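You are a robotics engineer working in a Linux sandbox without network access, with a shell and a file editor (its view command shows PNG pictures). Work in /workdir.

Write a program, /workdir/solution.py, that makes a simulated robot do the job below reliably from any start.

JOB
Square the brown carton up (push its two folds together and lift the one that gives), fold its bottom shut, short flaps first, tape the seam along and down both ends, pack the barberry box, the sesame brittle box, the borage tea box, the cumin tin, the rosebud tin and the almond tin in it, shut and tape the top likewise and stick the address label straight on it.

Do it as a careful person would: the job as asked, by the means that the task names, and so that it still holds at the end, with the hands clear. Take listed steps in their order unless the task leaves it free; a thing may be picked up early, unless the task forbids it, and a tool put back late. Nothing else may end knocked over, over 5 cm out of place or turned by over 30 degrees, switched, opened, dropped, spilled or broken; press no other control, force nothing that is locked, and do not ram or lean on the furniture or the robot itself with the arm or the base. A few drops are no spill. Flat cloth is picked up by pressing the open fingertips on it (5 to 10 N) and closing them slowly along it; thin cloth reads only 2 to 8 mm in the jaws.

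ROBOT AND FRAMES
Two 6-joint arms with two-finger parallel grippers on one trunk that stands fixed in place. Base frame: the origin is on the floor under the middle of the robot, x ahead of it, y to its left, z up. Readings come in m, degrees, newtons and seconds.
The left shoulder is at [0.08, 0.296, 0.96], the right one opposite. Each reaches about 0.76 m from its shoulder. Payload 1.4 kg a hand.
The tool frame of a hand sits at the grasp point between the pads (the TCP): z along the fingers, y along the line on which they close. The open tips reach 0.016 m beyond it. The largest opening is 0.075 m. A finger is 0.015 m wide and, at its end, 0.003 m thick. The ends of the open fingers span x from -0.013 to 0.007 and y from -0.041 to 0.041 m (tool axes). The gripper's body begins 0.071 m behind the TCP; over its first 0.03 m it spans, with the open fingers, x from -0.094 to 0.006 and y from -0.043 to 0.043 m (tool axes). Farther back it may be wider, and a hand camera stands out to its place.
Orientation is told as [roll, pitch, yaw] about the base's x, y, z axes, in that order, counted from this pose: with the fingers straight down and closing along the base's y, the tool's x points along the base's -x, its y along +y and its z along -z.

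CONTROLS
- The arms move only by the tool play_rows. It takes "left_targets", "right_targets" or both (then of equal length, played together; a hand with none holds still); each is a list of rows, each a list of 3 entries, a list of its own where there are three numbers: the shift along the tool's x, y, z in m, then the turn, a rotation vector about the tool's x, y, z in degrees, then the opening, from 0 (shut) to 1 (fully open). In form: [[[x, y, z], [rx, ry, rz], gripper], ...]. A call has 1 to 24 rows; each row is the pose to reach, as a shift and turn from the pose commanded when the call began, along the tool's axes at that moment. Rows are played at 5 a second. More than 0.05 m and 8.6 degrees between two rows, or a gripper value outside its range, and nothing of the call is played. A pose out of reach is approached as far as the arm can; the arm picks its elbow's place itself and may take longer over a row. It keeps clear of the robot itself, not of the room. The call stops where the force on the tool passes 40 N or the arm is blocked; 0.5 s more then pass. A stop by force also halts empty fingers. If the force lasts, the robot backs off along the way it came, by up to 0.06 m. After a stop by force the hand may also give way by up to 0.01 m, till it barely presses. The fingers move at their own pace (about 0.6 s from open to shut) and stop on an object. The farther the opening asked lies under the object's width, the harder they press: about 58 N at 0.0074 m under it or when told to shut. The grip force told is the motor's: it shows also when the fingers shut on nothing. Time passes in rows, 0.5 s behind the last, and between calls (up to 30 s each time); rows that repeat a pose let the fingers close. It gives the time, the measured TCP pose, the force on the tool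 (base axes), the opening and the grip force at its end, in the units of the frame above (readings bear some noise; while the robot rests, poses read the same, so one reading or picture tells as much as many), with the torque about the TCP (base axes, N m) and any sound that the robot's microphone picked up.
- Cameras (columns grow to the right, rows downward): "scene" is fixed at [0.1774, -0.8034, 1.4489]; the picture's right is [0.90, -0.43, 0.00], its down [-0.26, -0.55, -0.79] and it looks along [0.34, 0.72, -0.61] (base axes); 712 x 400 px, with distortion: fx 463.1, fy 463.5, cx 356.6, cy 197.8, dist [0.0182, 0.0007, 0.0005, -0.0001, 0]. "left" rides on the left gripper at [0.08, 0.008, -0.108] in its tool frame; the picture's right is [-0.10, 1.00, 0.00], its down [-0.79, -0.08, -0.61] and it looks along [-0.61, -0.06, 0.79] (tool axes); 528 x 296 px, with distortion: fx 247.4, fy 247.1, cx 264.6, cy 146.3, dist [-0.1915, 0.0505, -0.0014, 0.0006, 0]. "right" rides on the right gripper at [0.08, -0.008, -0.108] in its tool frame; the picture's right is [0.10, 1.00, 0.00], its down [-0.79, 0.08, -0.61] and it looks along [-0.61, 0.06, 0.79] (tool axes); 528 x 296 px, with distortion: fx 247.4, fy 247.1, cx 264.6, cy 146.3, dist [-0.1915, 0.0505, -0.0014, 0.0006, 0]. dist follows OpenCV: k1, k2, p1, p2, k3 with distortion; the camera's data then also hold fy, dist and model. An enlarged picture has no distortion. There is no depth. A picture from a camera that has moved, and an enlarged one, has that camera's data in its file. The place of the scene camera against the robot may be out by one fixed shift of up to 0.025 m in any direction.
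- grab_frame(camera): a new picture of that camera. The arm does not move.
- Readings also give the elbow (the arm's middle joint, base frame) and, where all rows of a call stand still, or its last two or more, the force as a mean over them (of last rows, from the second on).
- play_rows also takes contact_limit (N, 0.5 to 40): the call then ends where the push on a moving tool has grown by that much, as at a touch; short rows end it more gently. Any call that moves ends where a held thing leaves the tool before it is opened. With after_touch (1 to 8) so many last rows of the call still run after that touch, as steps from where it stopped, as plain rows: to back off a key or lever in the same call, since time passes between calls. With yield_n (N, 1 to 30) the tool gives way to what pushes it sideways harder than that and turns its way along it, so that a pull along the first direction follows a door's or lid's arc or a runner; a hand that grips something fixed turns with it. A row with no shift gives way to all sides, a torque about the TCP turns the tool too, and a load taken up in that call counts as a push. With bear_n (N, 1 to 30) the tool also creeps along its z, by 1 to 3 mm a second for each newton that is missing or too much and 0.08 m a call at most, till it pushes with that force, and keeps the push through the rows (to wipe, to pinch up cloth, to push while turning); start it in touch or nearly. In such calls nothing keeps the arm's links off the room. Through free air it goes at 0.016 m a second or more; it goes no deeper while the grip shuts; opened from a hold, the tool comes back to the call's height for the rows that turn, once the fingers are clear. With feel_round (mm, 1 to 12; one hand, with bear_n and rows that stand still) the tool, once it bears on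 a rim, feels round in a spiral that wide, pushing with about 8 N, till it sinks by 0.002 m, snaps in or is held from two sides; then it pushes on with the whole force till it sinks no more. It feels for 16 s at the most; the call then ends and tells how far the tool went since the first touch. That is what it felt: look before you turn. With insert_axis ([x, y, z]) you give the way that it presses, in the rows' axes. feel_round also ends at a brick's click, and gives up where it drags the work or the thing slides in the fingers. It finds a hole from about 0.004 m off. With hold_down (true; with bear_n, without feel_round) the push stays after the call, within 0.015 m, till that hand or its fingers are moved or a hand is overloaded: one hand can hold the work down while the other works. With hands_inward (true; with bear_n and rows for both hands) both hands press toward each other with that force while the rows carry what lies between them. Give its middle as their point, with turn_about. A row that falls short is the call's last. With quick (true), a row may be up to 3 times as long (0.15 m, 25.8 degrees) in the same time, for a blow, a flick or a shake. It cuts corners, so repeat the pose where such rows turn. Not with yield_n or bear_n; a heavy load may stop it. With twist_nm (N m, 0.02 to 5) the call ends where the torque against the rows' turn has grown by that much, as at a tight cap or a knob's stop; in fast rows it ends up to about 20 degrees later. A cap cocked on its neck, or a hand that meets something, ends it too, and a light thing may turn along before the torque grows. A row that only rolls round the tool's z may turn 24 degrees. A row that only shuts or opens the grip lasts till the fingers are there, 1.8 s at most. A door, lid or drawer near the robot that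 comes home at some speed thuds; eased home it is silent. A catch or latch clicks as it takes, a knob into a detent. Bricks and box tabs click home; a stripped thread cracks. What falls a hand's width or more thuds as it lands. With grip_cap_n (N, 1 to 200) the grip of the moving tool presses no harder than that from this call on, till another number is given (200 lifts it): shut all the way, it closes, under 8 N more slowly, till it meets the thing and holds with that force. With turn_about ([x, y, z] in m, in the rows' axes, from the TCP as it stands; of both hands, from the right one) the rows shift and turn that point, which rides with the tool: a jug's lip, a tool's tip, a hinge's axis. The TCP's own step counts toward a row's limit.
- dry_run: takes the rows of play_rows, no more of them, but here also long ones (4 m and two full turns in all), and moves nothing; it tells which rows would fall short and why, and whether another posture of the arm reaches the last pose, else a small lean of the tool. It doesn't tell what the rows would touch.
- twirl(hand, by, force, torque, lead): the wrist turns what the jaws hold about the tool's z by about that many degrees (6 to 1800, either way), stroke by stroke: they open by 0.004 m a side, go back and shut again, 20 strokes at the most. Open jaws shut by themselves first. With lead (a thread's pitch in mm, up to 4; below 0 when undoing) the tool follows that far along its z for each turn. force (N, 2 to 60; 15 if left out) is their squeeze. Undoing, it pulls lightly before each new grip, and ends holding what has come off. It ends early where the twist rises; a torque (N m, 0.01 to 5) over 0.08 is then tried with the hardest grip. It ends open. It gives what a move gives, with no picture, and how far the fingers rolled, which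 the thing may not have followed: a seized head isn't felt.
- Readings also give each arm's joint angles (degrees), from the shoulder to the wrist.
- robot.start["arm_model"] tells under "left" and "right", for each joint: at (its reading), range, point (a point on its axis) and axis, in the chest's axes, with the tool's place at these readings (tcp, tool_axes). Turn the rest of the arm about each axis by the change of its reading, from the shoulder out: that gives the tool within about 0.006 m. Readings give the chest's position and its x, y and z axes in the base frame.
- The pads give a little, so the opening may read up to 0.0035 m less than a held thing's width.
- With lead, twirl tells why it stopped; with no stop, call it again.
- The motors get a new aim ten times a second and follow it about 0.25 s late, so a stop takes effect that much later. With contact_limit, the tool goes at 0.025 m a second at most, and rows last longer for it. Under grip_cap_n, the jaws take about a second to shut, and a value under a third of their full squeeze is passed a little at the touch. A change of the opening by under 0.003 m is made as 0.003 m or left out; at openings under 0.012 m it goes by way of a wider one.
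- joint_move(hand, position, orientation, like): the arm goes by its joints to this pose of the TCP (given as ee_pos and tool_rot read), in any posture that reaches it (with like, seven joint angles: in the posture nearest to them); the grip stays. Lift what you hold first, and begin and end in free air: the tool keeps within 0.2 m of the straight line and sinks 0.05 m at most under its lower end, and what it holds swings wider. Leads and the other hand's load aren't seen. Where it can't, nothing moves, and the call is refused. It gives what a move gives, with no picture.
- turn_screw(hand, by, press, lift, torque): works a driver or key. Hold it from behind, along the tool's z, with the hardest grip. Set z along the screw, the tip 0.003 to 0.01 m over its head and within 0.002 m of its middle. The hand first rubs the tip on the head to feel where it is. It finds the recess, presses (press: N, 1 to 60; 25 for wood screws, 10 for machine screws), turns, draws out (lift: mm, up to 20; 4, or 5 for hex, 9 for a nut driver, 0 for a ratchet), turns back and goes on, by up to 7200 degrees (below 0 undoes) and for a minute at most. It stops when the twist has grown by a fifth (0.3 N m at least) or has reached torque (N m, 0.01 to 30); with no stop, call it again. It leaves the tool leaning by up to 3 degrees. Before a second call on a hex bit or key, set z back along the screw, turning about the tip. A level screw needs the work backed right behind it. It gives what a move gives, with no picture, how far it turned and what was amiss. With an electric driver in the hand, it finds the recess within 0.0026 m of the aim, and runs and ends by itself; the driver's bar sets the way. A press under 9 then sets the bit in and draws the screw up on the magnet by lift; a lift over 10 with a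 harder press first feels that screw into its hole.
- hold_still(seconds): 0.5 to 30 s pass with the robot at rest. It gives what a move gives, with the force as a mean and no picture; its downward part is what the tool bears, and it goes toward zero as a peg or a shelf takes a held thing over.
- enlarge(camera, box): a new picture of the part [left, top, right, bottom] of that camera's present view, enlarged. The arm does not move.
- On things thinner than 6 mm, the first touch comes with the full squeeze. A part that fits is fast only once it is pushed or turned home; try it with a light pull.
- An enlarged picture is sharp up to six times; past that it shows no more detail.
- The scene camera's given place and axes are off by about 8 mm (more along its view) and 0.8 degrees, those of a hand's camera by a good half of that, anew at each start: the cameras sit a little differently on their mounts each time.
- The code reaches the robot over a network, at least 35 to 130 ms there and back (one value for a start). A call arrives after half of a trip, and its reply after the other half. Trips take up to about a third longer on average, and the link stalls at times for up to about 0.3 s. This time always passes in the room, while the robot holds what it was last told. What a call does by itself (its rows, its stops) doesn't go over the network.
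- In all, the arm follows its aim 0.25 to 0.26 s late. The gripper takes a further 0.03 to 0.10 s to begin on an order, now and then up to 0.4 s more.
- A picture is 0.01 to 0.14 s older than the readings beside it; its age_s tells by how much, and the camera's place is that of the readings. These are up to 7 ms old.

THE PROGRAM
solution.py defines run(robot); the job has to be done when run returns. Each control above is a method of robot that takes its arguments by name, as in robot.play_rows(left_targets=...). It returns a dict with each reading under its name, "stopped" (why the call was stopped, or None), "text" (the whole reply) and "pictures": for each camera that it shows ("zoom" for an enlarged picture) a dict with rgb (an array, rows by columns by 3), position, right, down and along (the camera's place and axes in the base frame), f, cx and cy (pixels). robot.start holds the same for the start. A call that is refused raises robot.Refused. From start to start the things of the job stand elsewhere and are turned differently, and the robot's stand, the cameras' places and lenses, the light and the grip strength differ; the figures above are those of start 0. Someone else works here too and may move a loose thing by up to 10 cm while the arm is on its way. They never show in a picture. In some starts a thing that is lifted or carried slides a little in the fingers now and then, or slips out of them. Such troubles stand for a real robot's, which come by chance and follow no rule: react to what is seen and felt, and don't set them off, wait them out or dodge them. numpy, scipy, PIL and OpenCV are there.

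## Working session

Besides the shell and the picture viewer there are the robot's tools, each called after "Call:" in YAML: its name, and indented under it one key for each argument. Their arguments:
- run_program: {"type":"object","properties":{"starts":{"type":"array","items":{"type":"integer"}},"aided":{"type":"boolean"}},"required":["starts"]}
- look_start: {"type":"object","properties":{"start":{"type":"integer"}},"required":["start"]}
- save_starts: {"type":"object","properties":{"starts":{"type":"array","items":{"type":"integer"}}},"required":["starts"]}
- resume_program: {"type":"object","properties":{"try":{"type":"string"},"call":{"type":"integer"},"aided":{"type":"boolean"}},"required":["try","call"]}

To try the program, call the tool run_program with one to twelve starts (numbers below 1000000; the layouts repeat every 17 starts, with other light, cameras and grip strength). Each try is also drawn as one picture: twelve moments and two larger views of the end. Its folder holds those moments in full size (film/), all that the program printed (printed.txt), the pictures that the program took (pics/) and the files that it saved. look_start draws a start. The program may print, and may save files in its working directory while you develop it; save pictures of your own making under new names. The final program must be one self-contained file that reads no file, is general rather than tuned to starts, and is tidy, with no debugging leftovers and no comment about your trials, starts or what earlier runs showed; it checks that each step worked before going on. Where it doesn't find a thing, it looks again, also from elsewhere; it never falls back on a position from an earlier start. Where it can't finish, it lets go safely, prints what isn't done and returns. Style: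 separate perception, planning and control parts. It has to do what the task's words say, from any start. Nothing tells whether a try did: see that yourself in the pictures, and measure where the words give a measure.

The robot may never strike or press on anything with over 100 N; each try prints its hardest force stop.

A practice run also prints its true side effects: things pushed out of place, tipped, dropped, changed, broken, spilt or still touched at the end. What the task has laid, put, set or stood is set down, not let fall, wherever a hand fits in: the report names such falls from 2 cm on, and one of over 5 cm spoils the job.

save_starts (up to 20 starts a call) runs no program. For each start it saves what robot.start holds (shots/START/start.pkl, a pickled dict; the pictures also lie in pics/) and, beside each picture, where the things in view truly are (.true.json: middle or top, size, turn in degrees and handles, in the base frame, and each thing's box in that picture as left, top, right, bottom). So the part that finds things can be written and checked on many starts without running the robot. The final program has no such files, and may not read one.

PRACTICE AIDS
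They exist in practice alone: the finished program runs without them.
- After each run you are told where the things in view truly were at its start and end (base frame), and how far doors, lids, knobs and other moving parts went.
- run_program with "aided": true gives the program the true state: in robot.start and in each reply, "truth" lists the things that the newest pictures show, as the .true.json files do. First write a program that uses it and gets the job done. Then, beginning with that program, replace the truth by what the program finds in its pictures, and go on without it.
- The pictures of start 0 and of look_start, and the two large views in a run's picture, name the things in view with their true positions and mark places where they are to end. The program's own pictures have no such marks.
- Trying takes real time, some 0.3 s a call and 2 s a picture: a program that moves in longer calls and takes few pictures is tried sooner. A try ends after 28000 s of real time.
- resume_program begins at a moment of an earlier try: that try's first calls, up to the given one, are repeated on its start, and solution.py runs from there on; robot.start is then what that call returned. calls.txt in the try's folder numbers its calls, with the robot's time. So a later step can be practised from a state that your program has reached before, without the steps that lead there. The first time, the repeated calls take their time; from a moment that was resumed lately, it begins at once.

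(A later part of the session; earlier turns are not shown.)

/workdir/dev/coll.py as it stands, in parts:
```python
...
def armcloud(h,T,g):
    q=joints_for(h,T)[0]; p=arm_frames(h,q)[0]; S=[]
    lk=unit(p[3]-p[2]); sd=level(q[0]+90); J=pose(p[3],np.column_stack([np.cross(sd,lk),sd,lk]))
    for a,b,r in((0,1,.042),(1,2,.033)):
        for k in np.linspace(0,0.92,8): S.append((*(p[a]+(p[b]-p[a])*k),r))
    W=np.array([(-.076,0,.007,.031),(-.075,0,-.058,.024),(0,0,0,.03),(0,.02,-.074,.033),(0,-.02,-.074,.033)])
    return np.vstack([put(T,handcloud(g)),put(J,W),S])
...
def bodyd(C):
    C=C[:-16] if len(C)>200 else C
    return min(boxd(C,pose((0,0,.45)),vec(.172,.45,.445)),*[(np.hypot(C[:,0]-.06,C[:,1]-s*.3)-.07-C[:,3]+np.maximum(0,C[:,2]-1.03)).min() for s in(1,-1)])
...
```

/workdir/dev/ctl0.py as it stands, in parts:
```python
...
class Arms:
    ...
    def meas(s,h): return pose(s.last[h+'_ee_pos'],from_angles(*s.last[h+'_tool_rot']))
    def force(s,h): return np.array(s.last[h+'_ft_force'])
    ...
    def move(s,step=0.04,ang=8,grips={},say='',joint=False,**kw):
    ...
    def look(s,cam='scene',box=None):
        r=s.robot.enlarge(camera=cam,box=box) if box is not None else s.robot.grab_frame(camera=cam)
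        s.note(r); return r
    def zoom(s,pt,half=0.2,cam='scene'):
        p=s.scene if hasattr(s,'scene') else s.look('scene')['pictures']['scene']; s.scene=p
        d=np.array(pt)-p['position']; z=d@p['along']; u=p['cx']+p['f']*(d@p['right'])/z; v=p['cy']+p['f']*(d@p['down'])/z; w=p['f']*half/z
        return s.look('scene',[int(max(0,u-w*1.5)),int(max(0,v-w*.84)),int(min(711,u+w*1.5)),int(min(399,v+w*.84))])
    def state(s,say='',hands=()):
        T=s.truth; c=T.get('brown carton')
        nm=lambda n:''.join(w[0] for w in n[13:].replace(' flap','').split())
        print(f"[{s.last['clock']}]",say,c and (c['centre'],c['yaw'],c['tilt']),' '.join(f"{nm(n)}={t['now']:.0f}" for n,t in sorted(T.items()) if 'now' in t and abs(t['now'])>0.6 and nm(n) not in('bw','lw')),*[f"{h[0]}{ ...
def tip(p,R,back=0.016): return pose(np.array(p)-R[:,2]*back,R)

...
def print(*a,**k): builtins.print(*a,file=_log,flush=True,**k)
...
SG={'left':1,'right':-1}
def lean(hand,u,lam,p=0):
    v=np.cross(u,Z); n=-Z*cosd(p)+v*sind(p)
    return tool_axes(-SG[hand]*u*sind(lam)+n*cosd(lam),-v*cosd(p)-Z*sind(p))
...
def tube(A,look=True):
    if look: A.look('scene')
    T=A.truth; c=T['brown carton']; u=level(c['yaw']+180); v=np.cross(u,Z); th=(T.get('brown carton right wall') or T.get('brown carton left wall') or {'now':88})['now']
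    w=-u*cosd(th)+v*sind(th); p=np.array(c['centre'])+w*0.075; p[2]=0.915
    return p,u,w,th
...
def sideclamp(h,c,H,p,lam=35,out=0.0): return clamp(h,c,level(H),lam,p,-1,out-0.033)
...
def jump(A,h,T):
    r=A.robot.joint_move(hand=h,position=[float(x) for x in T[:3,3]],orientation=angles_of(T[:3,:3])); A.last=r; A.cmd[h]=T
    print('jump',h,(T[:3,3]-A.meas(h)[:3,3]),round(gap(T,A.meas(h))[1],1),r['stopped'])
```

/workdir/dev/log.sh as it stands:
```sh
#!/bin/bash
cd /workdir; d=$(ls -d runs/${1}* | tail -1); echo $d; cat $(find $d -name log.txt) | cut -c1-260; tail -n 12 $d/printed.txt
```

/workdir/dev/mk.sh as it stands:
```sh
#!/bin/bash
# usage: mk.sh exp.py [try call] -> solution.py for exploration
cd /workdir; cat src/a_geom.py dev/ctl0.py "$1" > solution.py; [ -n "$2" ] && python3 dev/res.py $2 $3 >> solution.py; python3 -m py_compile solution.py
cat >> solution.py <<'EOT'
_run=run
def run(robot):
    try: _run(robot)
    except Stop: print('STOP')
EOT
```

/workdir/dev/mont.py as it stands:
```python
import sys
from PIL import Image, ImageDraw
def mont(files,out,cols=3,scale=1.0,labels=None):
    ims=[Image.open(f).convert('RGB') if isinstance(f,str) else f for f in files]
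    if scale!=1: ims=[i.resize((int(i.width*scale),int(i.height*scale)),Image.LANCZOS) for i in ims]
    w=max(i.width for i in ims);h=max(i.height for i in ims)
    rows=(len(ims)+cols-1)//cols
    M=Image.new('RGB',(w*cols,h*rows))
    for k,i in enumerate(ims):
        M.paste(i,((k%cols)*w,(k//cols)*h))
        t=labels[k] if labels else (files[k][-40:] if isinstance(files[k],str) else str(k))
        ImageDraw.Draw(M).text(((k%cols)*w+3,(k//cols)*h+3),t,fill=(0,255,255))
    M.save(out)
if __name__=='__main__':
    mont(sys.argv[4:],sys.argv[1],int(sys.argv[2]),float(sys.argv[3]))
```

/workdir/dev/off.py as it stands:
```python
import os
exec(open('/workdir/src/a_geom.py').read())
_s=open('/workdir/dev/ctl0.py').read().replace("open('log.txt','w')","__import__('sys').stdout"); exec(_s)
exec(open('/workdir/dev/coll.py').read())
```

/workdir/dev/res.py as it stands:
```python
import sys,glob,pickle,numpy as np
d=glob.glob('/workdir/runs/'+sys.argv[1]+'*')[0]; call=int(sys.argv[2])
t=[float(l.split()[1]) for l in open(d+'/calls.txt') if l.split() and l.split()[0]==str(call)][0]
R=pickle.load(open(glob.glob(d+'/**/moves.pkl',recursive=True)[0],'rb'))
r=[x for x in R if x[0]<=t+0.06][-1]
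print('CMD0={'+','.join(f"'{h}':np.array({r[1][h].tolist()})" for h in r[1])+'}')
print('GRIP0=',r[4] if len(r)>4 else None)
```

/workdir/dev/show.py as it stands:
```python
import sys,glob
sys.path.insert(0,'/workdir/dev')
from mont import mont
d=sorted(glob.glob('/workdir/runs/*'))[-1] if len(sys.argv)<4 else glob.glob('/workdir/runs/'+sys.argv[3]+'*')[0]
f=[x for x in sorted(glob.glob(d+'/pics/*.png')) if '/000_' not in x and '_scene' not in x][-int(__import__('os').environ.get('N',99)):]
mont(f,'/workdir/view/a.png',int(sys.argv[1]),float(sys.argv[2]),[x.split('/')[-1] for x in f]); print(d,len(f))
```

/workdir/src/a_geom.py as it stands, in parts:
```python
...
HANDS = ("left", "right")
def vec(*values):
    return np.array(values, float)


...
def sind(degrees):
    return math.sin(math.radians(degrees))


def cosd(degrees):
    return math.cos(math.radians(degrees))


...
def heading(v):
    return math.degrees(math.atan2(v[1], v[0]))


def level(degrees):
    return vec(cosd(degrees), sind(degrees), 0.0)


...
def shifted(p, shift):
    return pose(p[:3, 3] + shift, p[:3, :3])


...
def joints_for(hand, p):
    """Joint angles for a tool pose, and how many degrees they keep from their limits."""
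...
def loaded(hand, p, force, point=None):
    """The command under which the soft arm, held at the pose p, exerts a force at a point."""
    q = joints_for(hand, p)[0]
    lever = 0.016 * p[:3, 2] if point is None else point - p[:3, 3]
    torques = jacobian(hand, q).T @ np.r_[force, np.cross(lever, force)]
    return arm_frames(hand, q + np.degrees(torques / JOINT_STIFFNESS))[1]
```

Call:
resume_program:
  try: "048_start13"
  call: 268
  aided: true

```text
start 13: the program ran to its end; ended at 363 s after 30 calls; force stops 3, the hardest at 45 N; side effects: pc gun is still touched; picture: runs/051_start13/film.png
truly, at the start (base frame, m): brown carton middle [0.398, 0.084, 0.742], turned -90.0 degrees; barberry box middle [0.627, 0.404, 0.758], turned -34.0 degrees; brown carton inside top [0.353, 0.084, 0.818], turned -90.0 degrees; sesame brittle box middle [0.387, 0.292, 0.755], turned 38.0 degrees; borage tea box middle [0.587, 0.266, 0.76], turned -62.0 degrees; cumin tin middle [0.424, 0.397, 0.759], turned -56.0 degrees; rosebud tin middle [0.282, 0.316, 0.76], turned 137.0 degrees; almond tin middle [0.305, 0.409, 0.76], turned -60.0 degrees; address label middle [0.558, -0.449, 0.815], turned -81.0 degrees; brown carton back bottom flap middle [0.308, -0.065, 0.751], turned to 0.0 degrees (shut 90.0, open 0.0); brown carton right bottom flap middle [0.311, -0.1, 0.744], turned to -0.0 degrees (shut 90.0, open 0.0); brown carton front bottom flap middle [0.309, 0.085, 0.742], turned to 0.0 degrees (shut 90.0, open 0.0); brown carton left bottom flap middle [0.313, 0.12, 0.748], turned to 0.0 degrees (shut 90.0, open 0.0); brown carton back wall middle [0.397, -0.066, 0.751], turned to 178.0 degrees (shut 90.0, open 0.0); brown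 carton right wall middle [0.396, -0.101, 0.744], turned to 2.0 degrees (shut 90.0, open 0.0); brown carton left wall middle [0.398, 0.119, 0.748], turned to 2.0 degrees (shut 90.0, open 0.0)
truly, at the end (base frame, m): brown carton middle [0.525, -0.081, 0.866], turned -7.0 degrees; brown carton inside top [0.535, -0.005, 0.911], turned -7.0 degrees; sesame brittle box middle [0.387, 0.292, 0.755], turned 38.0 degrees; cumin tin middle [0.424, 0.397, 0.759], turned -56.0 degrees; rosebud tin middle [0.282, 0.316, 0.76], turned 137.0 degrees; almond tin middle [0.305, 0.409, 0.76], turned -60.0 degrees; address label middle [0.558, -0.449, 0.815], turned -81.0 degrees; brown carton left wall middle [0.427, 0.009, 0.866], turned to 87.5 degrees (shut 90.0, open 0.0); brown carton left bottom flap middle [0.464, 0.002, 0.913], turned to 90.0 degrees (shut 90.0, open 0.0); brown carton back wall middle [0.55, 0.071, 0.866], turned to 92.5 degrees (shut 90.0, open 0.0); brown carton left top flap middle [0.426, 0.009, 0.782], turned to -1.4 degrees (shut 90.0, open 0.0); brown carton front top flap middle [0.526, -0.078, 0.778], turned to 4.1 degrees (shut 90.0, open 0.0); brown carton back bottom flap middle [0.546, 0.033, 0.917], turned to 90.2 degrees (shut 90.0, open 0.0); red tape gun middle [0.445, -0.35, 0.769], turned 85.0 degrees; brown carton back top flap middle [0.55, 0.07, 0.778], turned to 1.0 degrees (shut 90.0, open 0.0); brown carton front bottom flap middle [0.53, -0.043, 0.917], turned to 90.3 degrees (shut 90.0, open 0.0)
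truly, parts that move: brown carton back bottom flap turns from 90 (shut) to 0 (open) degrees: 0 at the start, 0 to 90.3 on the way, 90.2 at the end; brown carton right bottom flap turns from 90 (shut) to 0 (open) degrees: -0 at the start, -0 to 90 on the way, 90 at the end; brown carton front bottom flap turns from 90 (shut) to 0 (open) degrees: 0 at the start, 0 to 90.3 on the way, 90.3 at the end; brown carton left bottom flap turns from 90 (shut) to 0 (open) degrees: 0 at the start, 0 to 90 on the way, 90 at the end; brown carton back wall turns from 90 (shut) to 0 (open) degrees: 178 at the start, 92.5 to 178 on the way, 92.5 at the end; brown carton right wall turns from 90 (shut) to 0 (open) degrees: 2 at the start, 2 to 87.5 on the way, 87.5 at the end; brown carton left wall turns from 90 (shut) to 0 (open) degrees: 2 at the start, 2 to 87.5 on the way, 87.5 at the end; brown carton back top flap turns from 90 (shut) to 0 (open) degrees: -1.3 at the start, -3.7 to 4.7 on the way, 1 at the end
```

```bash
cd /workdir; dev/log.sh | sed 's/[a-z][a-z]=[-0-9]* //g';  N=1 python3 dev/show.py 1 1
```

```text
runs/051_start13
jump left [-0.0004 -0.0023 -0.0004] 0.7 None
err {'left': array([-0.0013, -0.0023, -0.0009]), 'right': array([0.0017, 0.0026, 0.0041])}
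[334.4] clamped ([0.399, -0.082, 0.871], -23.0, 92) l[0.4482 0.0806 0.8668] F[ 2.2 13.3  1. ] r[ 0.401  -0.098   0.8712] F[ -6.5 -11.8  -1.9]
[337.3] half ([0.392, -0.075, 0.866], -14.0, 83) l[0.4336 0.0837 0.9435] F[ 1.3 11.4  0.5] r[ 0.3926 -0.0908  0.9259] F[-8.2 -9.8 -1. ]
[339.6] turned ([0.392, -0.115, 0.866], 2.0, 90) l[0.4035 0.0589 0.8988] F[-0.1  1.4  1.6] r[ 0.412  -0.0535  0.9395] F[-6.  -2.  10.9]
[340.9] down ([0.392, -0.112, 0.866], 2.0, 90) l[0.4062 0.0608 0.8797] F[0.  0.4 2. ] r[ 0.4129 -0.0517  0.9382] F[-1.5 -2.5 17.5]
[343.2] free ([0.393, -0.143, 0.863], 2.0, 89) l[0.4035 0.1173 0.8562] F[-2.  -0.7  0. ] r[ 0.4158 -0.0855  0.9367] F[ 0.1  1.8 16.3]
err {'left': array([-0.0002, -0.0014,  0.0011]), 'right': array([-0.0328,  0.0014, -0.0788])}
  !! margin right -19.309618924855982 [array([  24.,   58.,  160., -107.,   39.,  -72.])]
[348.6]  l [0.3799 0.1045 0.8543] err[ 0.4 14.9 -1.3] 0.3d F[ 0.7 -0.6 -0.7] w0.0447 r [ 0.4184 -0.115   0.941 ] err[ 71.5 -25.4 165.3] 25.4d F[0.9 0.6 0.2] w0.0448 stopped in row 4 (right hand): the force on the tool passed its limit  stops so far: 2, the har
  !! margin right -20.799823731335522 [array([  27.,   57.,  160., -109.,   46.,  -72.])]
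[350.8]  l [0.3693 0.0741 0.8654] err[ 7.5 15.  -7.5] 4.7d F[0.  9.1 4. ] w0.0447 r [ 0.3965 -0.113   0.891 ] err[ 67.3 -53.9  98. ] 17.4d F[ 0.8 -5.7  3.3] w0.0447  right hand out of reach, approached as far as the arm can: row 7 (row 7: joint 4 at its end (1
[350.8] clamped ([0.433, -0.092, 0.866], 3.0, 89) l[0.3693 0.0741 0.8654] F[0.  9.1 4. ] r[ 0.3965 -0.113   0.891 ] F[ 0.8 -5.7  3.3]
  !! margin right -16.11907217514141 [array([  27.,   49.,  162., -104.,   46.,  -72.])]
[351.7]  l [0.3605 0.0651 0.8817] err[-21.7   6.  -38.9] 42.7d F[-0.7  9.8 -2.7] w0.0447 r [ 0.3988 -0.1176  0.8827] err[ 49.2 -58.5  42. ] 58.1d F[  3.  -10.2   6.7] w0.0448  right hand out of reach, approached as far as the arm can: row 1 (row 1: joint 4 at 
[351.7] half ([0.436, -0.093, 0.865], 8.0, 83) l[0.3605 0.0651 0.8817] F[-0.7  9.8 -2.7] r[ 0.3988 -0.1176  0.8827] F[  3.  -10.2   6.7]
[355.2]  l [0.4238 0.1129 0.8697] err[20.9 54.1 10.2] 13.2d F[-0.3 -0.5 -0.7] w0.0447 r [ 0.3478 -0.0709  0.8446] err[-22.5 -12.1  65. ] 2.2d F[-5.3  0.8  5.2] w0.0448 stopped in row 14 (right hand): the force on the tool passed its limit stops so far: 3, the 
[355.2] turned ([0.493, -0.075, 0.866], -13.0, 90) l[0.4238 0.1129 0.8697] F[-0.3 -0.5 -0.7] r[ 0.3478 -0.0709  0.8446] F[-5.3  0.8  5.2]
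[358.5]  l [0.4256 0.1004 0.8246] err[ 22.4  41.1 -11. ] 9.8d F[ 0.6  0.1 -1.1] w0.0447 r [ 0.3711 -0.0696  0.8447] err[  0.5 -10.3  89. ] 18.6d F[ 1.9 -0.6 -0.3] w0.0448 stopped in row 12 (right hand): the force on the tool passed its limit stops so far: 4, t
[358.5] down ([0.525, -0.081, 0.866], -7.0, 90) l[0.4256 0.1004 0.8246] F[ 0.6  0.1 -1.1] r[ 0.3711 -0.0696  0.8447] F[ 1.9 -0.6 -0.3]
[361.6] free ([0.525, -0.081, 0.866], -7.0, 90) l[0.4033 0.1138 0.8272] F[-2.3  0.   0.2] r[ 0.3747 -0.0944  0.7826] F[-0.4 10.  19.4]
  !! margin left -1.7373782522849268 [array([ -2.,  47.,  75.,  90., -62.,  86.])]
[362.9]  l [0.4034 0.1491 0.8928] err[ -0.9 -10.5  -9.7] 2.3d F[ 2.6  0.2 -1.3] w0.0447 r [ 0.3754 -0.1551  0.8109] err[  3.7   4.5 -11.7] 2.2d F[ 2.2  0.5 -1.9] w0.0448  left hand out of reach, approached as far as the arm can: row 3 (row 3: joint 4 at its en
{'brown carton': {'name': 'brown carton', 'centre': [0.525, -0.081, 0.866], 'size': [0.22, 0.101, 0.004], 'yaw': -7.0, 'tilt': 90, 'foot_top_z': [0.816, 0.917]}, 'brown carton inside': {'name': 'brown carton inside', 'top': [0.535, -0.005, 0.911], 'size': [0.2
/workdir/runs/051_start13 1
```

View /workdir/view/a.png

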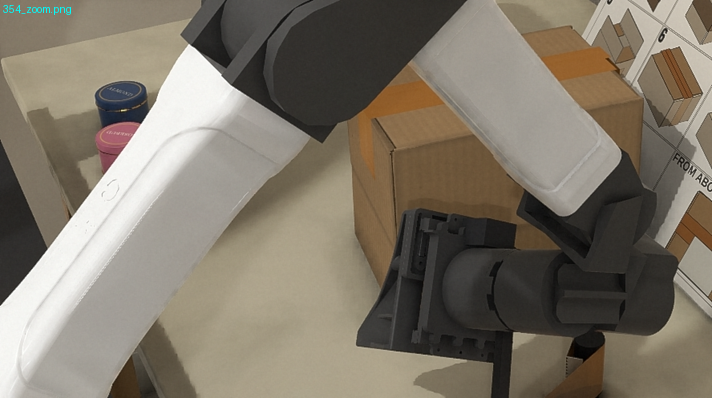

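```bash
cd /workdir; tail -5 runs/050*/calls.txt; cat > dev/t2.py <<'EOT'
def run(robot):
    A=Arms(robot); c=vec(0.4269,-0.0092,0.855); H=72; p=58
    S=lambda h,c,out=0: sideclamp(h,c,H,p,60,out)
    def go(F,z,pp=58,say=''):
        T={h:sideclamp(h,c+Z*z,H,pp,60) for h in HANDS}
        A.move(**{h:loaded(h,T[h],-SG[h]*level(H)*F) for h in HANDS},step=0.008,ang=3); A.look(); t=A.truth['brown carton']
        print(F,z,pp,t['centre'],t['yaw'],t['tilt'],*[f"{h[0]} e{np.round((A.meas(h)[:3,3]-T[h][:3,3])*1000,1)} F{A.force(h)}" for h in HANDS])
    for z in(0.07,0.09,0.07,0.05,0.07): go(14,z)
    for pp in(48,38,28,18): go(14,0.08,pp)
    for F in(10,7,5,3,2,1,0): go(F,0.08,18)
EOT
dev/mk.sh dev/t2.py 050 $(tail -1 runs/050*/calls.txt | cut -d' ' -f1)
```

```text
288 341.5 s grab_frame
289 342.5 s play_rows
290 342.6 s grab_frame
291 343.6 s play_rows
292 343.8 s grab_frame
```

Call:
resume_program:
  try: "050_start13"
  call: 292
  aided: true

```text
start 13: the program ran to its end; ended at 365 s after 32 calls; force stops 0; side effects: none; picture: runs/052_start13/film.png
truly, at the start (base frame, m): brown carton middle [0.398, 0.084, 0.742], turned -90.0 degrees; barberry box middle [0.627, 0.404, 0.758], turned -34.0 degrees; brown carton inside top [0.353, 0.084, 0.818], turned -90.0 degrees; sesame brittle box middle [0.387, 0.292, 0.755], turned 38.0 degrees; borage tea box middle [0.587, 0.266, 0.76], turned -62.0 degrees; cumin tin middle [0.424, 0.397, 0.759], turned -56.0 degrees; rosebud tin middle [0.282, 0.316, 0.76], turned 137.0 degrees; almond tin middle [0.305, 0.409, 0.76], turned -60.0 degrees; address label middle [0.558, -0.449, 0.815], turned -81.0 degrees; brown carton back bottom flap middle [0.308, -0.065, 0.751], turned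 to 0.0 degrees (shut 90.0, open 0.0); brown carton right bottom flap middle [0.311, -0.1, 0.744], turned to -0.0 degrees (shut 90.0, open 0.0); brown carton front bottom flap middle [0.309, 0.085, 0.742], turned to 0.0 degrees (shut 90.0, open 0.0); brown carton left bottom flap middle [0.313, 0.12, 0.748], turned to 0.0 degrees (shut 90.0, open 0.0); brown carton back wall middle [0.397, -0.066, 0.751], turned to 178.0 degrees (shut 90.0, open 0.0); brown carton right wall middle [0.396, -0.101, 0.744], turned to 2.0 degrees (shut 90.0, open 0.0); brown carton left wall middle [0.398, 0.119, 0.748], turned to 2.0 degrees (shut 90.0, open 0.0)
truly, at the end (base frame, m): brown carton middle [0.365, -0.123, 0.866], turned -10.0 degrees; barberry box middle [0.627, 0.404, 0.758], turned -34.0 degrees; sesame brittle box middle [0.387, 0.292, 0.755], turned 38.0 degrees; borage tea box middle [0.587, 0.266, 0.76], turned -62.0 degrees; rosebud tin middle [0.282, 0.316, 0.76], turned 137.0 degrees; almond tin middle [0.305, 0.409, 0.76], turned -60.0 degrees; address label middle [0.558, -0.449, 0.815], turned -81.0 degrees; brown carton front bottom flap middle [0.372, -0.085, 0.917], turned to 90.2 degrees (shut 90.0, open 0.0); brown carton right bottom flap middle [0.455, -0.059, 0.913], turned to 89.9 degrees (shut 90.0, open 0.0); brown carton back bottom flap middle [0.392, -0.01, 0.917], turned to 90.2 degrees (shut 90.0, open 0.0); brown carton left bottom flap middle [0.309, -0.036, 0.913], turned to 89.9 degrees (shut 90.0, open 0.0); brown carton back wall middle [0.399, 0.027, 0.866], turned to 92.5 degrees (shut 90.0, open 0.0); brown carton right wall middle [0.492, -0.068, 0.866], turned to 87.5 degrees (shut 90.0, open 0.0); brown carton left wall middle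 [0.272, -0.028, 0.866], turned to 87.5 degrees (shut 90.0, open 0.0); brown carton front top flap middle [0.365, -0.122, 0.778], turned to 1.1 degrees (shut 90.0, open 0.0); brown carton back top flap middle [0.398, 0.026, 0.778], turned to 1.3 degrees (shut 90.0, open 0.0)
truly, parts that move: brown carton back bottom flap turns from 90 (shut) to 0 (open) degrees: 0 at the start, 0 to 90.3 on the way, 90.2 at the end; brown carton right bottom flap turns from 90 (shut) to 0 (open) degrees: -0 at the start, -0 to 90 on the way, 89.9 at the end; brown carton front bottom flap turns from 90 (shut) to 0 (open) degrees: 0 at the start, 0 to 90.3 on the way, 90.2 at the end; brown carton left bottom flap turns from 90 (shut) to 0 (open) degrees: 0 at the start, 0 to 90 on the way, 89.9 at the end; brown carton back wall turns from 90 (shut) to 0 (open) degrees: 178 at the start, 92.5 to 178 on the way, 92.5 at the end; brown carton right wall turns from 90 (shut) to 0 (open) degrees: 2 at the start, 2 to 87.5 on the way, 87.5 at the end; brown carton left wall turns from 90 (shut) to 0 (open) degrees: 2 at the start, 2 to 87.5 on the way, 87.5 at the end; brown carton back top flap turns from 90 (shut) to 0 (open) degrees: -1.3 at the start, -1.3 to 1.3 on the way, 1.3 at the end
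```

```bash
cd /workdir; dev/log.sh | cut -c1-200
```

```text
runs/052_start13
14 0.07 58 [0.391, -0.08, 0.93] -25.0 94 l e[ -4.5   0.9 -11.2] F[ 4.5 11.9 -4.2] r e[-2.1 -1.1 -4.9] F[ -3.9 -13.3  -2.3]
14 0.09 58 [0.391, -0.079, 0.948] -25.0 94 l e[ -2.8   0.9 -12.7] F[ 4.6 12.4 -3.1] r e[-1.9 -1.  -6.1] F[ -4.5 -13.6  -1.4]
14 0.07 58 [0.393, -0.078, 0.934] -25.0 94 l e[-1.7  1.9 -7.3] F[ 5.1 13.3 -0.9] r e[-0.1  0.2 -1.2] F[ -4.3 -12.9   1.4]
14 0.05 58 [0.394, -0.078, 0.914] -25.0 94 l e[-1.3  1.8 -6.8] F[ 5.1 12.7 -1. ] r e[ 0.2  0.3 -0.9] F[ -4.3 -13.    2. ]
14 0.07 58 [0.392, -0.078, 0.931] -26.0 95 l e[ -1.    1.2 -11.8] F[ 6.1 11.4 -3.7] r e[-1.2  0.2 -4.2] F[ -4.9 -13.1  -0.9]
14 0.08 48 [0.365, -0.123, 0.866] -10.0 90 l e[-38.5 -39.2   5.7] F[ 0.4 -0.9 -2.9] r e[-6.6 38.  33. ] F[-0.8 -0.9 -1.8]
14 0.08 38 [0.365, -0.123, 0.866] -10.0 90 l e[-39.1 -42.1  17.7] F[-1.6  0.9 -0.5] r e[-5.8 40.6 37.5] F[ 0.   0.4 -3.7]
14 0.08 28 [0.365, -0.123, 0.866] -10.0 90 l e[-35.2 -41.8  20.3] F[-4.8 -0.8 -0.6] r e[-3.  39.6 41.4] F[-1.7 -1.1 -0.6]
14 0.08 18 [0.365, -0.123, 0.866] -10.0 90 l e[-31.9 -44.3  21.8] F[-5.9  0.8 -0.7] r e[ 0.3 37.7 38.7] F[ 0.3  2.3 -1. ]
10 0.08 18 [0.365, -0.123, 0.866] -10.0 90 l e[-23.8 -34.   14.9] F[-3.1  1.2 -0.2] r e[ 1.4 28.8 28.3] F[-1.4 -0.7 -0.8]
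7 0.08 18 [0.365, -0.123, 0.866] -10.0 90 l e[-16.2 -24.1  10.4] F[2.  0.6 0.8] r e[ 2.3 21.2 20.7] F[-0.1  0.6  0.1]
5 0.08 18 [0.365, -0.123, 0.866] -10.0 90 l e[-12.  -18.1   6.9] F[-1.1 -0.3 -0.9] r e[ 1.5 15.5 14.4] F[4.7 0.6 0.7]
3 0.08 18 [0.365, -0.123, 0.866] -10.0 90 l e[ -7.6 -11.2   4.1] F[-2.4 -0.8  0.2] r e[1.  9.8 8.4] F[-0.3  0.9  0.9]
2 0.08 18 [0.365, -0.123, 0.866] -10.0 90 l e[-4.4 -8.5  2.2] F[1.3 0.4 0.1] r e[0.3 6.6 4.2] F[-0.6 -0.5 -0.7]
1 0.08 18 [0.365, -0.123, 0.866] -10.0 90 l e[-2.7 -4.7  0.5] F[ 0.7 -0.6 -0.2] r e[-1.2  3.9  1.5] F[0.2 0.4 0.2]
0 0.08 18 [0.365, -0.123, 0.866] -10.0 90 l e[-0.9 -1.6 -0.7] F[ 0.   0.8 -0.3] r e[-1.8  0.6 -3. ] F[ 0.6  0.4 -0.3]
```

```bash
cd /workdir
cat >> dev/ctl0.py <<'EOT'
def tippath(c,H0,H1,th,dv=-0.04,hh=0.115,slide=0.165,lift=0.006,c1=None):
    k=th/90; u=level(H0+(H1-H0)*min(1,k*1.5)); v=np.cross(u,Z); r=(dv-0.075,hh); cc_=c if c1 is None else c+(c1-c)*k
    p=vec(cc_[0],cc_[1],0.74)+v*(0.075-slide*k*k+r[0]*cosd(th)+r[1]*sind(th))+Z*(-r[0]*sind(th)+r[1]*cosd(th)+lift*sind(2*th))
    return p,u
def endtip(h,p,u,pp,lam=35,out=0.0): return tip(p+SG[h]*u*(0.112+out),lean(h,u,lam,pp))
EOT
cat > dev/t0.py <<'EOT'
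exec(open('/workdir/dev/off.py').read())
c=vec(.427,-.009,0)
for H0,H1 in((154,154),(154,125),(125,125),(95,95)):
 for p0,p1 in((40,-15),(50,0),(20,-25)):
  m=[];b=[]
  for th in(0,22,45,68,90):
    p,u=tippath(c,H0,H1,th); T={h:endtip(h,p,u,p0+(p1-p0)*th/90) for h in HANDS}
    m.append(tuple(round(joints_for(h,T[h])[1]) for h in HANDS)); b.append(round(1000*min(bodyd(armcloud(h,T[h],0)) for h in HANDS)))
  print(H0,H1,p0,p1,m,min(b))
EOT
python3 dev/t0.py
```

```text
154 154 40 -15 [(3, -18), (15, -79), (21, -137), (23, -175), (17, -185)] -8
154 154 50 0 [(-1, -10), (13, -53), (21, -106), (23, -141), (19, -150)] -9
154 154 20 -25 [(7, -59), (15, -120), (20, -173), (21, -203), (15, -206)] 17
154 125 40 -15 [(3, -18), (33, -38), (44, -68), (55, -92), (55, -107)] -8
154 125 50 0 [(-1, -10), (34, -7), (41, -27), (48, -47), (47, -61)] -9
154 125 20 -25 [(7, -59), (32, -87), (49, -114), (55, -129), (47, -134)] 17
125 125 40 -15 [(26, 39), (37, 24), (49, -41), (55, -92), (55, -107)] -15
125 125 50 0 [(24, 34), (33, 41), (43, 2), (48, -47), (47, -61)] -17
125 125 20 -25 [(31, 26), (44, -21), (56, -90), (55, -129), (47, -134)] 17
95 95 40 -15 [(29, 36), (55, 56), (51, 38), (32, 14), (23, 1)] 44
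95 95 50 0 [(21, 27), (44, 53), (63, 56), (52, 39), (45, 30)] 42
95 95 20 -25 [(47, 56), (53, 40), (30, 12), (13, -15), (7, -19)] 66
```

```bash
cd /workdir; cat >> dev/ctl0.py <<'EOT'
def walltip(h,p,H,pp,lam=35,out=0.0): return tip(p+SG[h]*level(H)*(0.077+out),lean(h,level(H),lam,pp))
def rollrows(p0,H0,p1,H1,r,pp0,pp1,n=12,lift=0.008):
    """r=(back,up) from the pivot edge to the clamp"""
    out=[]
    for k in np.linspace(0,1,n+1):
        th=90*k; p=p0+(p1-p0)*k; p[2]=0.74+r[0]*sind(th)+r[1]*cosd(th)+lift*sind(2*th)
        out.append((p,H0+(H1-H0)*min(1,k*1.5),pp0+(pp1-pp0)*k))
    return out
EOT
cat > dev/t0.py <<'EOT'
exec(open('/workdir/dev/off.py').read())
c=vec(.427,-.009,0)
for nm,R in(('s1',lambda a,b:rollrows(c+level(154)*0.03,64,vec(.42,0,0),90,(0.14,0.12),a,b,4)),('s2',lambda a,b:rollrows(vec(.385,0,0),90,vec(.42,0,0),90,(0.11,0.09)[::-1],a,b,4))):
 for p0,p1 in((55,-30),(50,-20),(45,-15)):
  m=[];b=[]
  for p,H,pp in R(p0,p1):
    T={h:walltip(h,p,H,pp) for h in HANDS}; C={h:armcloud(h,T[h],0) for h in HANDS}
    m.append(tuple(round(joints_for(h,T[h])[1]) for h in HANDS)); b.append((round(1000*min(bodyd(C[h]) for h in HANDS)),round(min((C[h][:,2]-C[h][:,3]).min() for h in HANDS),2)))
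  print(nm,p0,p1,m,min(b),min(x[1] for x in b))
EOT
python3 dev/t0.py
```

```text
s1 55 -30 [(44, 22), (54, 42), (41, 53), (21, 21), (-6, -6)] (19, np.float64(0.83)) 0.83
s1 50 -20 [(45, 24), (54, 43), (45, 56), (30, 30), (12, 12)] (18, np.float64(0.84)) 0.84
s1 45 -15 [(46, 26), (54, 44), (45, 56), (33, 33), (19, 19)] (19, np.float64(0.85)) 0.85
s2 55 -30 [(21, 21), (44, 44), (58, 58), (32, 32), (3, 3)] (56, np.float64(0.82)) 0.82
s2 50 -20 [(25, 25), (45, 45), (60, 60), (40, 40), (20, 20)] (56, np.float64(0.83)) 0.83
s2 45 -15 [(29, 29), (48, 48), (60, 60), (44, 44), (28, 28)] (56, np.float64(0.84)) 0.83
```

```bash
cd /workdir; cat > dev/t1.py <<'EOT'
def quarter2(A,R,F=7):
    p,H,pp=R[0]
    A.move(**{h:walltip(h,p+Z*0.01,H,pp,35,0.03) for h in HANDS},grips={h:0 for h in HANDS},joint=True)
    A.move(**{h:walltip(h,p,H,pp,35,0.0) for h in HANDS},step=0.01)
    L=lambda h,p,H,pp,w=1.0: loaded(h,walltip(h,p,H,pp),-SG[h]*level(H)*F+Z*w)
    A.move(**{h:L(h,*R[0],0) for h in HANDS},step=0.008); A.look(); A.state('clamp',HANDS)
    for k in range(1,len(R),2):
        A.move(**{h:[L(h,*r) for r in R[k:k+2]] for h in HANDS},step=0.012,ang=4); A.look(); t=A.truth
        print(k+1,t['brown carton']['centre'],t['brown carton']['yaw'],(t.get('brown carton left wall') or t.get('brown carton right wall'))['axis'],*[f"{h[0]} e{np.round((A.meas(h)[:3,3]-walltip(h,*R[k+1])[:3,3])*1000)}" for h in HANDS])
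    p,H,pp=R[-1]
    A.move(**{h:L(h,p-Z*0.004,H,pp,0) for h in HANDS}); A.move(**{h:walltip(h,p,H,pp,35,0.03) for h in HANDS},step=0.01); A.look(); A.state('free')
def run(robot):
    A=Arms(robot)
    c,u,w,th=tube(A); R=rollrows(c+u*0.03,heading(u)-90,vec(.42,0,0),90,(0.14,0.12),50,-15)
    jump(A,'left',walltip('left',R[0][0]+Z*0.01,R[0][1],50,35,0.04))
    quarter2(A,R)
    quarter2(A,rollrows(vec(.396,0,0),90,vec(.42,0,0),90,(0.085,0.11),50,-20))
    A.move(**{h:shifted(A.cmd[h],Z*0.08+SG[h]*Y*0.08) for h in HANDS}); A.zoom(c,0.2)
    print({k:v for k,v in A.truth.items() if k in('brown carton','brown carton inside')})
EOT
dev/mk.sh dev/t1.py 048 266
```

```text
(no output)
```

Call:
resume_program:
  try: "048_start13"
  call: 266
  aided: true

```text
start 13: the program ran to its end; ended at 361 s after 41 calls; force stops 0; side effects: none; picture: runs/053_start13/film.png
truly, at the start (base frame, m): brown carton middle [0.398, 0.084, 0.742], turned -90.0 degrees; barberry box middle [0.627, 0.404, 0.758], turned -34.0 degrees; brown carton inside top [0.353, 0.084, 0.818], turned -90.0 degrees; sesame brittle box middle [0.387, 0.292, 0.755], turned 38.0 degrees; borage tea box middle [0.587, 0.266, 0.76], turned -62.0 degrees; cumin tin middle [0.424, 0.397, 0.759], turned -56.0 degrees; rosebud tin middle [0.282, 0.316, 0.76], turned 137.0 degrees; almond tin middle [0.305, 0.409, 0.76], turned -60.0 degrees; address label middle [0.558, -0.449, 0.815], turned -81.0 degrees; brown carton back bottom flap middle [0.308, -0.065, 0.751], turned to 0.0 degrees (shut 90.0, open 0.0); brown carton right bottom flap middle [0.311, -0.1, 0.744], turned to -0.0 degrees (shut 90.0, open 0.0); brown carton front bottom flap middle [0.309, 0.085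, 0.742], turned to 0.0 degrees (shut 90.0, open 0.0); brown carton left bottom flap middle [0.313, 0.12, 0.748], turned to 0.0 degrees (shut 90.0, open 0.0); brown carton back wall middle [0.397, -0.066, 0.751], turned to 178.0 degrees (shut 90.0, open 0.0); brown carton right wall middle [0.396, -0.101, 0.744], turned to 2.0 degrees (shut 90.0, open 0.0); brown carton left wall middle [0.398, 0.119, 0.748], turned to 2.0 degrees (shut 90.0, open 0.0)
truly, at the end (base frame, m): brown carton middle [0.508, -0.077, 0.866], turned 0.0 degrees; barberry box middle [0.627, 0.404, 0.758], turned -34.0 degrees; brown carton inside top [0.509, 0.0, 0.911], turned 0.0 degrees; sesame brittle box middle [0.387, 0.292, 0.755], turned 38.0 degrees; borage tea box middle [0.587, 0.266, 0.76], turned -62.0 degrees; cumin tin middle [0.424, 0.397, 0.759], turned -56.0 degrees; rosebud tin middle [0.282, 0.316, 0.76], turned 137.0 degrees; almond tin middle [0.305, 0.409, 0.76], turned -60.0 degrees; address label middle [0.558, -0.449, 0.815], turned -81.0 degrees; brown carton back wall middle [0.515, 0.077, 0.866], turned to 92.6 degrees (shut 90.0, open 0.0); brown carton front bottom flap middle [0.509, -0.039, 0.917], turned to 90.2 degrees (shut 90.0, open 0.0); brown carton back bottom flap middle [0.515, 0.039, 0.917], turned to 90.2 degrees (shut 90.0, open 0.0); red tape gun middle [0.344, -0.327, 0.769], turned 69.0 degrees; brown carton left bottom flap middle [0.438, -0.001, 0.913], turned to 89.9 degrees (shut 90.0, open 0.0); brown carton front top flap middle [0.508, -0.075, 0.778], turned to 2.0 degrees (shut 90.0, open 0.0); brown carton back top flap middle [0.515, 0.077, 0.778], turned to -1.0 degrees (shut 90.0, open 0.0)
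truly, parts that move: brown carton back bottom flap turns from 90 (shut) to 0 (open) degrees: 0 at the start, 0 to 90.3 on the way, 90.2 at the end; brown carton right bottom flap turns from 90 (shut) to 0 (open) degrees: -0 at the start, -0 to 90 on the way, 90 at the end; brown carton front bottom flap turns from 90 (shut) to 0 (open) degrees: 0 at the start, 0 to 90.3 on the way, 90.2 at the end; brown carton left bottom flap turns from 90 (shut) to 0 (open) degrees: 0 at the start, 0 to 90 on the way, 89.9 at the end; brown carton back wall turns from 90 (shut) to 0 (open) degrees: 178 at the start, 92.6 to 178 on the way, 92.6 at the end; brown carton right wall turns from 90 (shut) to 0 (open) degrees: 2 at the start, 2 to 87.4 on the way, 87.4 at the end; brown carton left wall turns from 90 (shut) to 0 (open) degrees: 2 at the start, 2 to 87.4 on the way, 87.4 at the end; brown carton left top flap turns from 90 (shut) to 0 (open) degrees: -1.3 at the start, -1.3 to -1.3 on the way, -1.3 at the end
```

```bash
cd /workdir; dev/log.sh | sed 's/[a-z][a-z]=[-0-9]* //g';  N=1 python3 dev/show.py 1 1
```

```text
runs/053_start13
jump left [ 0.0026 -0.0004  0.0003] 0.7 None
[329.6] clamp ([0.412, -0.097, 0.867], -32.0, 90) l[0.4278 0.0857 0.8671] F[ 2.4  7.6 -0.2] r[ 0.3503 -0.0729  0.8639] F[-3.2 -6.7  0. ]
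2 [0.433, -0.093, 0.892] -25.0 [0.18, -0.03, 0.98] l e[ 2.  2. -4.] r e[ 2. -2. -3.]
4 [0.445, -0.089, 0.906] -18.0 [0.36, -0.07, 0.93] l e[ 1.  3. -1.] r e[ 2. -2. -1.]
6 [0.458, -0.084, 0.906] -10.0 [0.47, -0.07, 0.88] l e[-1.  2.  3.] r e[ 2. -4. -2.]
8 [0.471, -0.078, 0.901] -2.0 [0.45, -0.04, 0.89] l e[-3.  1.  3.] r e[ 1. -4. -0.]
10 [0.48, -0.075, 0.893] -1.0 [0.3, -0.02, 0.95] l e[-5.  3.  0.] r e[ 2. -1.  1.]
12 [0.483, -0.08, 0.874] -2.0 [0.07, -0.1, 0.99] l e[-4.  1.  4.] r e[ 0. -3. -1.]
[341.7] free ([0.483, -0.077, 0.866], 0.0, 90) rw=87
[347.3] clamp ([0.484, -0.077, 0.866], 0.0, 90) l[0.3845 0.087  0.8582] F[-0.2  7.8  2.2] r[ 0.3821 -0.0885  0.8553] F[-1.2 -7.1  0.5]
2 [0.497, -0.075, 0.878] 1.0 [0.11, -0.01, 0.99] l e[3. 1. 1.] r e[ 3. -2. -2.]
4 [0.5, -0.074, 0.884] 1.0 [0.19, -0.01, 0.98] l e[2. 2. 2.] r e[ 2. -2.  1.]
6 [0.502, -0.075, 0.884] 1.0 [0.19, -0.01, 0.98] l e[0. 2. 2.] r e[ 0. -2.  0.]
8 [0.506, -0.076, 0.878] 0.0 [0.12, -0.03, 0.99] l e[0. 1. 1.] r e[-0. -2. -1.]
10 [0.507, -0.079, 0.867] -1.0 [0.0, -0.05, 1.0] l e[-1.  0.  2.] r e[-2. -3. -1.]
12 [0.508, -0.076, 0.866] 0.0 [0.0, 0.0, 1.0] l e[-5.  1. 23.] r e[-3. -2. 11.]
[359.4] free ([0.508, -0.077, 0.866], 0.0, 90) rw=87
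  !! margin left -1.8710753420272965 [array([ -1.,  51.,  58.,  90., -35.,  -1.])]
  !! margin right -1.8710753420272965 [array([ 1., 51., 58., 90., 35.,  1.])]
[360.9]  l [0.4241 0.191  0.9086] err[-0.4 -5.2 -8.7] 0.4d F[-1.4 -1.4 -0.7] w0.0 r [ 0.4232 -0.1912  0.9102] err[-1.3  5.  -7.1] 0.9d F[ 8.6 -0.7 -0.1] w0.0  left hand out of reach, approached as far as the arm can: row 3 (row 3: joint 4 at its end (1 is at t
STOPTraceback (most recent call last):
  File "/workdir/dev/show.py", line 6, in <module>
    mont(f,'/workdir/view/a.png',int(sys.argv[1]),float(sys.argv[2]),[x.split('/')[-1] for x in f]); print(d,len(f))
    ~~~~^^^^^^^^^^^^^^^^^^^^^^^^^^^^^^^^^^^^^^^^^^^^^^^^^^^^^^^^^^^^^^^^^^^^^^^^^^^^^^^^^^^^^^^^^^^
  File "/workdir/dev/mont.py", line 6, in mont
    w=max(i.width for i in ims);h=max(i.height for i in ims)
ValueError: max() iterable argument is empty
```

View /workdir/view/a.png

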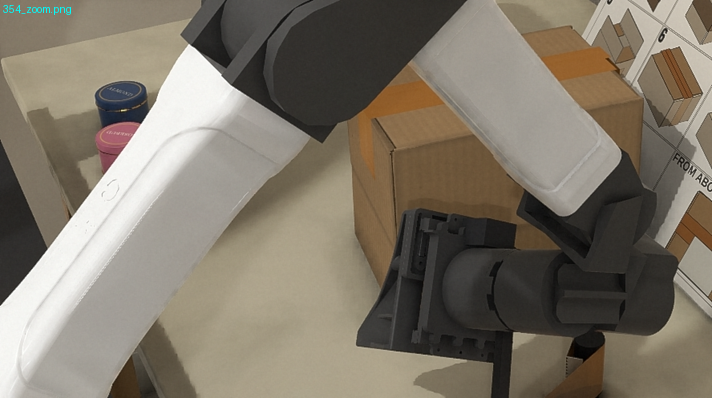

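```bash
cd /workdir; python3 - <<'EOT'
s=open('dev/t1.py').read()
s="""def rollrows(p0,H0,p1,H1,r,pp0,pp1,xa=0.37):
    out=[]; apex=math.degrees(math.atan2(r[0],r[1])); pa=vec(xa,p1[1],0)
    for k in np.linspace(0,1,9):
        th=min((pp0-pp1)*k,apex); p=p0+(pa-p0)*k; p[2]=0.74+r[0]*sind(th)+r[1]*cosd(th)+0.014*(k>0)
        out.append((p,H0+(H1-H0)*min(1,k*1.5),pp0+(pp1-pp0)*k))
    top=p
    for k in(0.25,0.5,0.75,1): out.append((top+(vec(p1[0],p1[1],0.74+r[0])-top)*k,H1,pp1))
    return out
"""+s.replace("c+u*0.03,heading(u)-90,vec(.42,0,0),90,(0.14,0.12),50,-15","c+u*0.02,heading(u)-90,vec(.41,0,0),90,(0.13,0.12),55,-17").replace("vec(.396,0,0),90,vec(.42,0,0),90,(0.085,0.11),50,-20","vec(.396,0,0),90,vec(.41,0,0),90,(0.075,0.11),52,-20").replace("Z*0.08+SG[h]*Y*0.08","Z*0.02+SG[h]*Y*0.08-X*0.05")
open('dev/t1.py','w').write(s)
EOT
cat > dev/t0.py <<'EOT'
exec(open('/workdir/dev/off.py').read()); exec(open('/workdir/dev/t1.py').read())
c=vec(.427,-.009,0);u=level(154)
for R in(rollrows(c+u*0.02,64,vec(.41,0,0),90,(0.13,0.12),55,-17),rollrows(vec(.396,0,0),90,vec(.41,0,0),90,(0.075,0.11),52,-20)):
    print([min(round(joints_for(h,walltip(h,*r))[1]) for h in HANDS) for r in R])
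EOT
python3 dev/t0.py; dev/mk.sh dev/t1.py 048 266
```

```text
[23, 30, 38, 47, 53, 46, 37, 27, 17, 18, 19, 20, 21]
[26, 35, 43, 52, 60, 54, 43, 32, 22, 23, 24, 25, 25]
```

Call:
resume_program:
  try: "048_start13"
  call: 266
  aided: true

```text
start 13: the program ran to its end; ended at 364 s after 43 calls; force stops 0; side effects: none; picture: runs/054_start13/film.png
truly, at the start (base frame, m): brown carton middle [0.398, 0.084, 0.742], turned -90.0 degrees; barberry box middle [0.627, 0.404, 0.758], turned -34.0 degrees; brown carton inside top [0.353, 0.084, 0.818], turned -90.0 degrees; sesame brittle box middle [0.387, 0.292, 0.755], turned 38.0 degrees; borage tea box middle [0.587, 0.266, 0.76], turned -62.0 degrees; cumin tin middle [0.424, 0.397, 0.759], turned -56.0 degrees; rosebud tin middle [0.282, 0.316, 0.76], turned 137.0 degrees; almond tin middle [0.305, 0.409, 0.76], turned -60.0 degrees; address label middle [0.558, -0.449, 0.815], turned -81.0 degrees; brown carton back bottom flap middle [0.308, -0.065, 0.751], turned to 0.0 degrees (shut 90.0, open 0.0); brown carton right bottom flap middle [0.311, -0.1, 0.744], turned to -0.0 degrees (shut 90.0, open 0.0); brown carton front bottom flap middle [0.309, 0.085, 0.742], turned to 0.0 degrees (shut 90.0, open 0.0); brown carton left bottom flap middle [0.313, 0.12, 0.748], turned to 0.0 degrees (shut 90.0, open 0.0); brown carton back wall middle [0.397, -0.066, 0.751], turned to 178.0 degrees (shut 90.0, open 0.0); brown carton right wall middle [0.396, -0.101, 0.744], turned to 2.0 degrees (shut 90.0, open 0.0); brown carton left wall middle [0.398, 0.119, 0.748], turned to 2.0 degrees (shut 90.0, open 0.0)
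truly, at the end (base frame, m): brown carton middle [0.488, -0.081, 0.866], turned -1.0 degrees; barberry box middle [0.627, 0.404, 0.758], turned -34.0 degrees; brown carton inside top [0.49, -0.004, 0.911], turned -1.0 degrees; sesame brittle box middle [0.387, 0.292, 0.755], turned 38.0 degrees; borage tea box middle [0.587, 0.266, 0.76], turned -62.0 degrees; cumin tin middle [0.424, 0.397, 0.759], turned -56.0 degrees; rosebud tin middle [0.282, 0.316, 0.76], turned 137.0 degrees; almond tin middle [0.305, 0.409, 0.76], turned -60.0 degrees; address label middle [0.558, -0.449, 0.815], turned -81.0 degrees; red tape gun middle [0.344, -0.327, 0.769], turned 69.0 degrees; brown carton front top flap middle [0.488, -0.08, 0.778], turned to 1.1 degrees (shut 90.0, open 0.0); brown carton back wall middle [0.498, 0.072, 0.866], turned to 92.6 degrees (shut 90.0, open 0.0); brown carton back top flap middle [0.499, 0.073, 0.778], turned to -0.7 degrees (shut 90.0, open 0.0); brown carton left wall middle [0.381, -0.001, 0.866], turned to 87.4 degrees (shut 90.0, open 0.0); brown carton left top flap middle [0.381, -0.001, 0.782], turned to -1.3 degrees (shut 90.0, open 0.0); brown carton front bottom flap middle [0.489, -0.043, 0.917], turned to 90.2 degrees (shut 90.0, open 0.0)
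truly, parts that move: brown carton back bottom flap turns from 90 (shut) to 0 (open) degrees: 0 at the start, 0 to 90.3 on the way, 90.2 at the end; brown carton right bottom flap turns from 90 (shut) to 0 (open) degrees: -0 at the start, -0 to 90 on the way, 90 at the end; brown carton front bottom flap turns from 90 (shut) to 0 (open) degrees: 0 at the start, 0 to 90.3 on the way, 90.2 at the end; brown carton left bottom flap turns from 90 (shut) to 0 (open) degrees: 0 at the start, 0 to 90 on the way, 89.9 at the end; brown carton back wall turns from 90 (shut) to 0 (open) degrees: 178 at the start, 92.6 to 178 on the way, 92.6 at the end; brown carton right wall turns from 90 (shut) to 0 (open) degrees: 2 at the start, 2 to 87.4 on the way, 87.4 at the end; brown carton left wall turns from 90 (shut) to 0 (open) degrees: 2 at the start, 2 to 87.4 on the way, 87.4 at the end; brown carton left top flap turns from 90 (shut) to 0 (open) degrees: -1.3 at the start, -1.3 to -1.3 on the way, -1.3 at the end
```

```bash
cd /workdir; dev/log.sh | sed 's/[a-z][a-z]=[-0-9]* //g';  N=1 python3 dev/show.py 1 1
```

```text
runs/054_start13
jump left [ 0.0011 -0.0009 -0.0009] 0.6 None
[329.6] clamp ([0.426, -0.106, 0.868], -33.0, 90) l[0.4368 0.0811 0.868 ] F[2.9 7.2 0.1] r[ 0.3596 -0.0773  0.8639] F[-2.9 -3.6  0.6]
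2 [0.439, -0.098, 0.898] -23.0 [0.24, -0.04, 0.97] l e[ 1.  3. -2.] r e[ 2. -3. -3.]
4 [0.446, -0.088, 0.904] -11.0 [0.38, -0.05, 0.92] l e[-1.  3.  0.] r e[ 2. -4. -1.]
6 [0.447, -0.079, 0.899] -2.0 [0.41, -0.03, 0.91] l e[-5.  1.  1.] r e[ 3. -4. -1.]
8 [0.435, -0.079, 0.897] -2.0 [0.37, -0.09, 0.92] l e[-4.  2.  2.] r e[-1. -3. -1.]
10 [0.457, -0.08, 0.881] -3.0 [0.15, -0.12, 0.98] l e[-5.  2.  3.] r e[-3. -3. -2.]
12 [0.48, -0.081, 0.866] -3.0 [-0.01, -0.11, 0.99] l e[-5.  1.  4.] r e[-2. -3.  1.]
[343.3] free ([0.481, -0.079, 0.866], -2.0, 90) rw=87
[349.2] clamp ([0.483, -0.079, 0.866], -2.0, 90) l[0.3849 0.0869 0.8582] F[-3.7  8.   0. ] r[ 0.3826 -0.0887  0.8556] F[-0.5 -7.5 -2. ]
2 [0.485, -0.077, 0.883] 0.0 [0.17, -0.01, 0.99] l e[2. 1. 3.] r e[ 4. -3.  1.]
4 [0.479, -0.075, 0.884] 1.0 [0.19, -0.01, 0.98] l e[0. 2. 1.] r e[ 3. -3. -0.]
6 [0.47, -0.077, 0.883] 0.0 [0.17, -0.04, 0.99] l e[-1.  1.  2.] r e[ 0. -4. -1.]
8 [0.461, -0.079, 0.88] -1.0 [0.14, -0.08, 0.99] l e[-1.  1.  4.] r e[-2. -3. -3.]
10 [0.477, -0.08, 0.866] -2.0 [0.0, -0.04, 1.0] l e[-4.  0.  5.] r e[-4. -3.  3.]
12 [0.488, -0.081, 0.866] -1.0 [0.0, 0.0, 1.0] l e[-8. -1. 21.] r e[-8. -4. 12.]
[362.7] free ([0.488, -0.081, 0.866], -1.0, 90) rw=87
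{'brown carton': {'name': 'brown carton', 'centre': [0.488, -0.081, 0.866], 'size': [0.22, 0.101, 0.004], 'yaw': -1.0, 'tilt': 90, 'foot_top_z': [0.816, 0.917]}, 'brown carton inside': {'name': 'brown carton inside', 'top': [0.49, -0.004, 0.911], 'size': [0.20
/workdir/runs/054_start13 1
```

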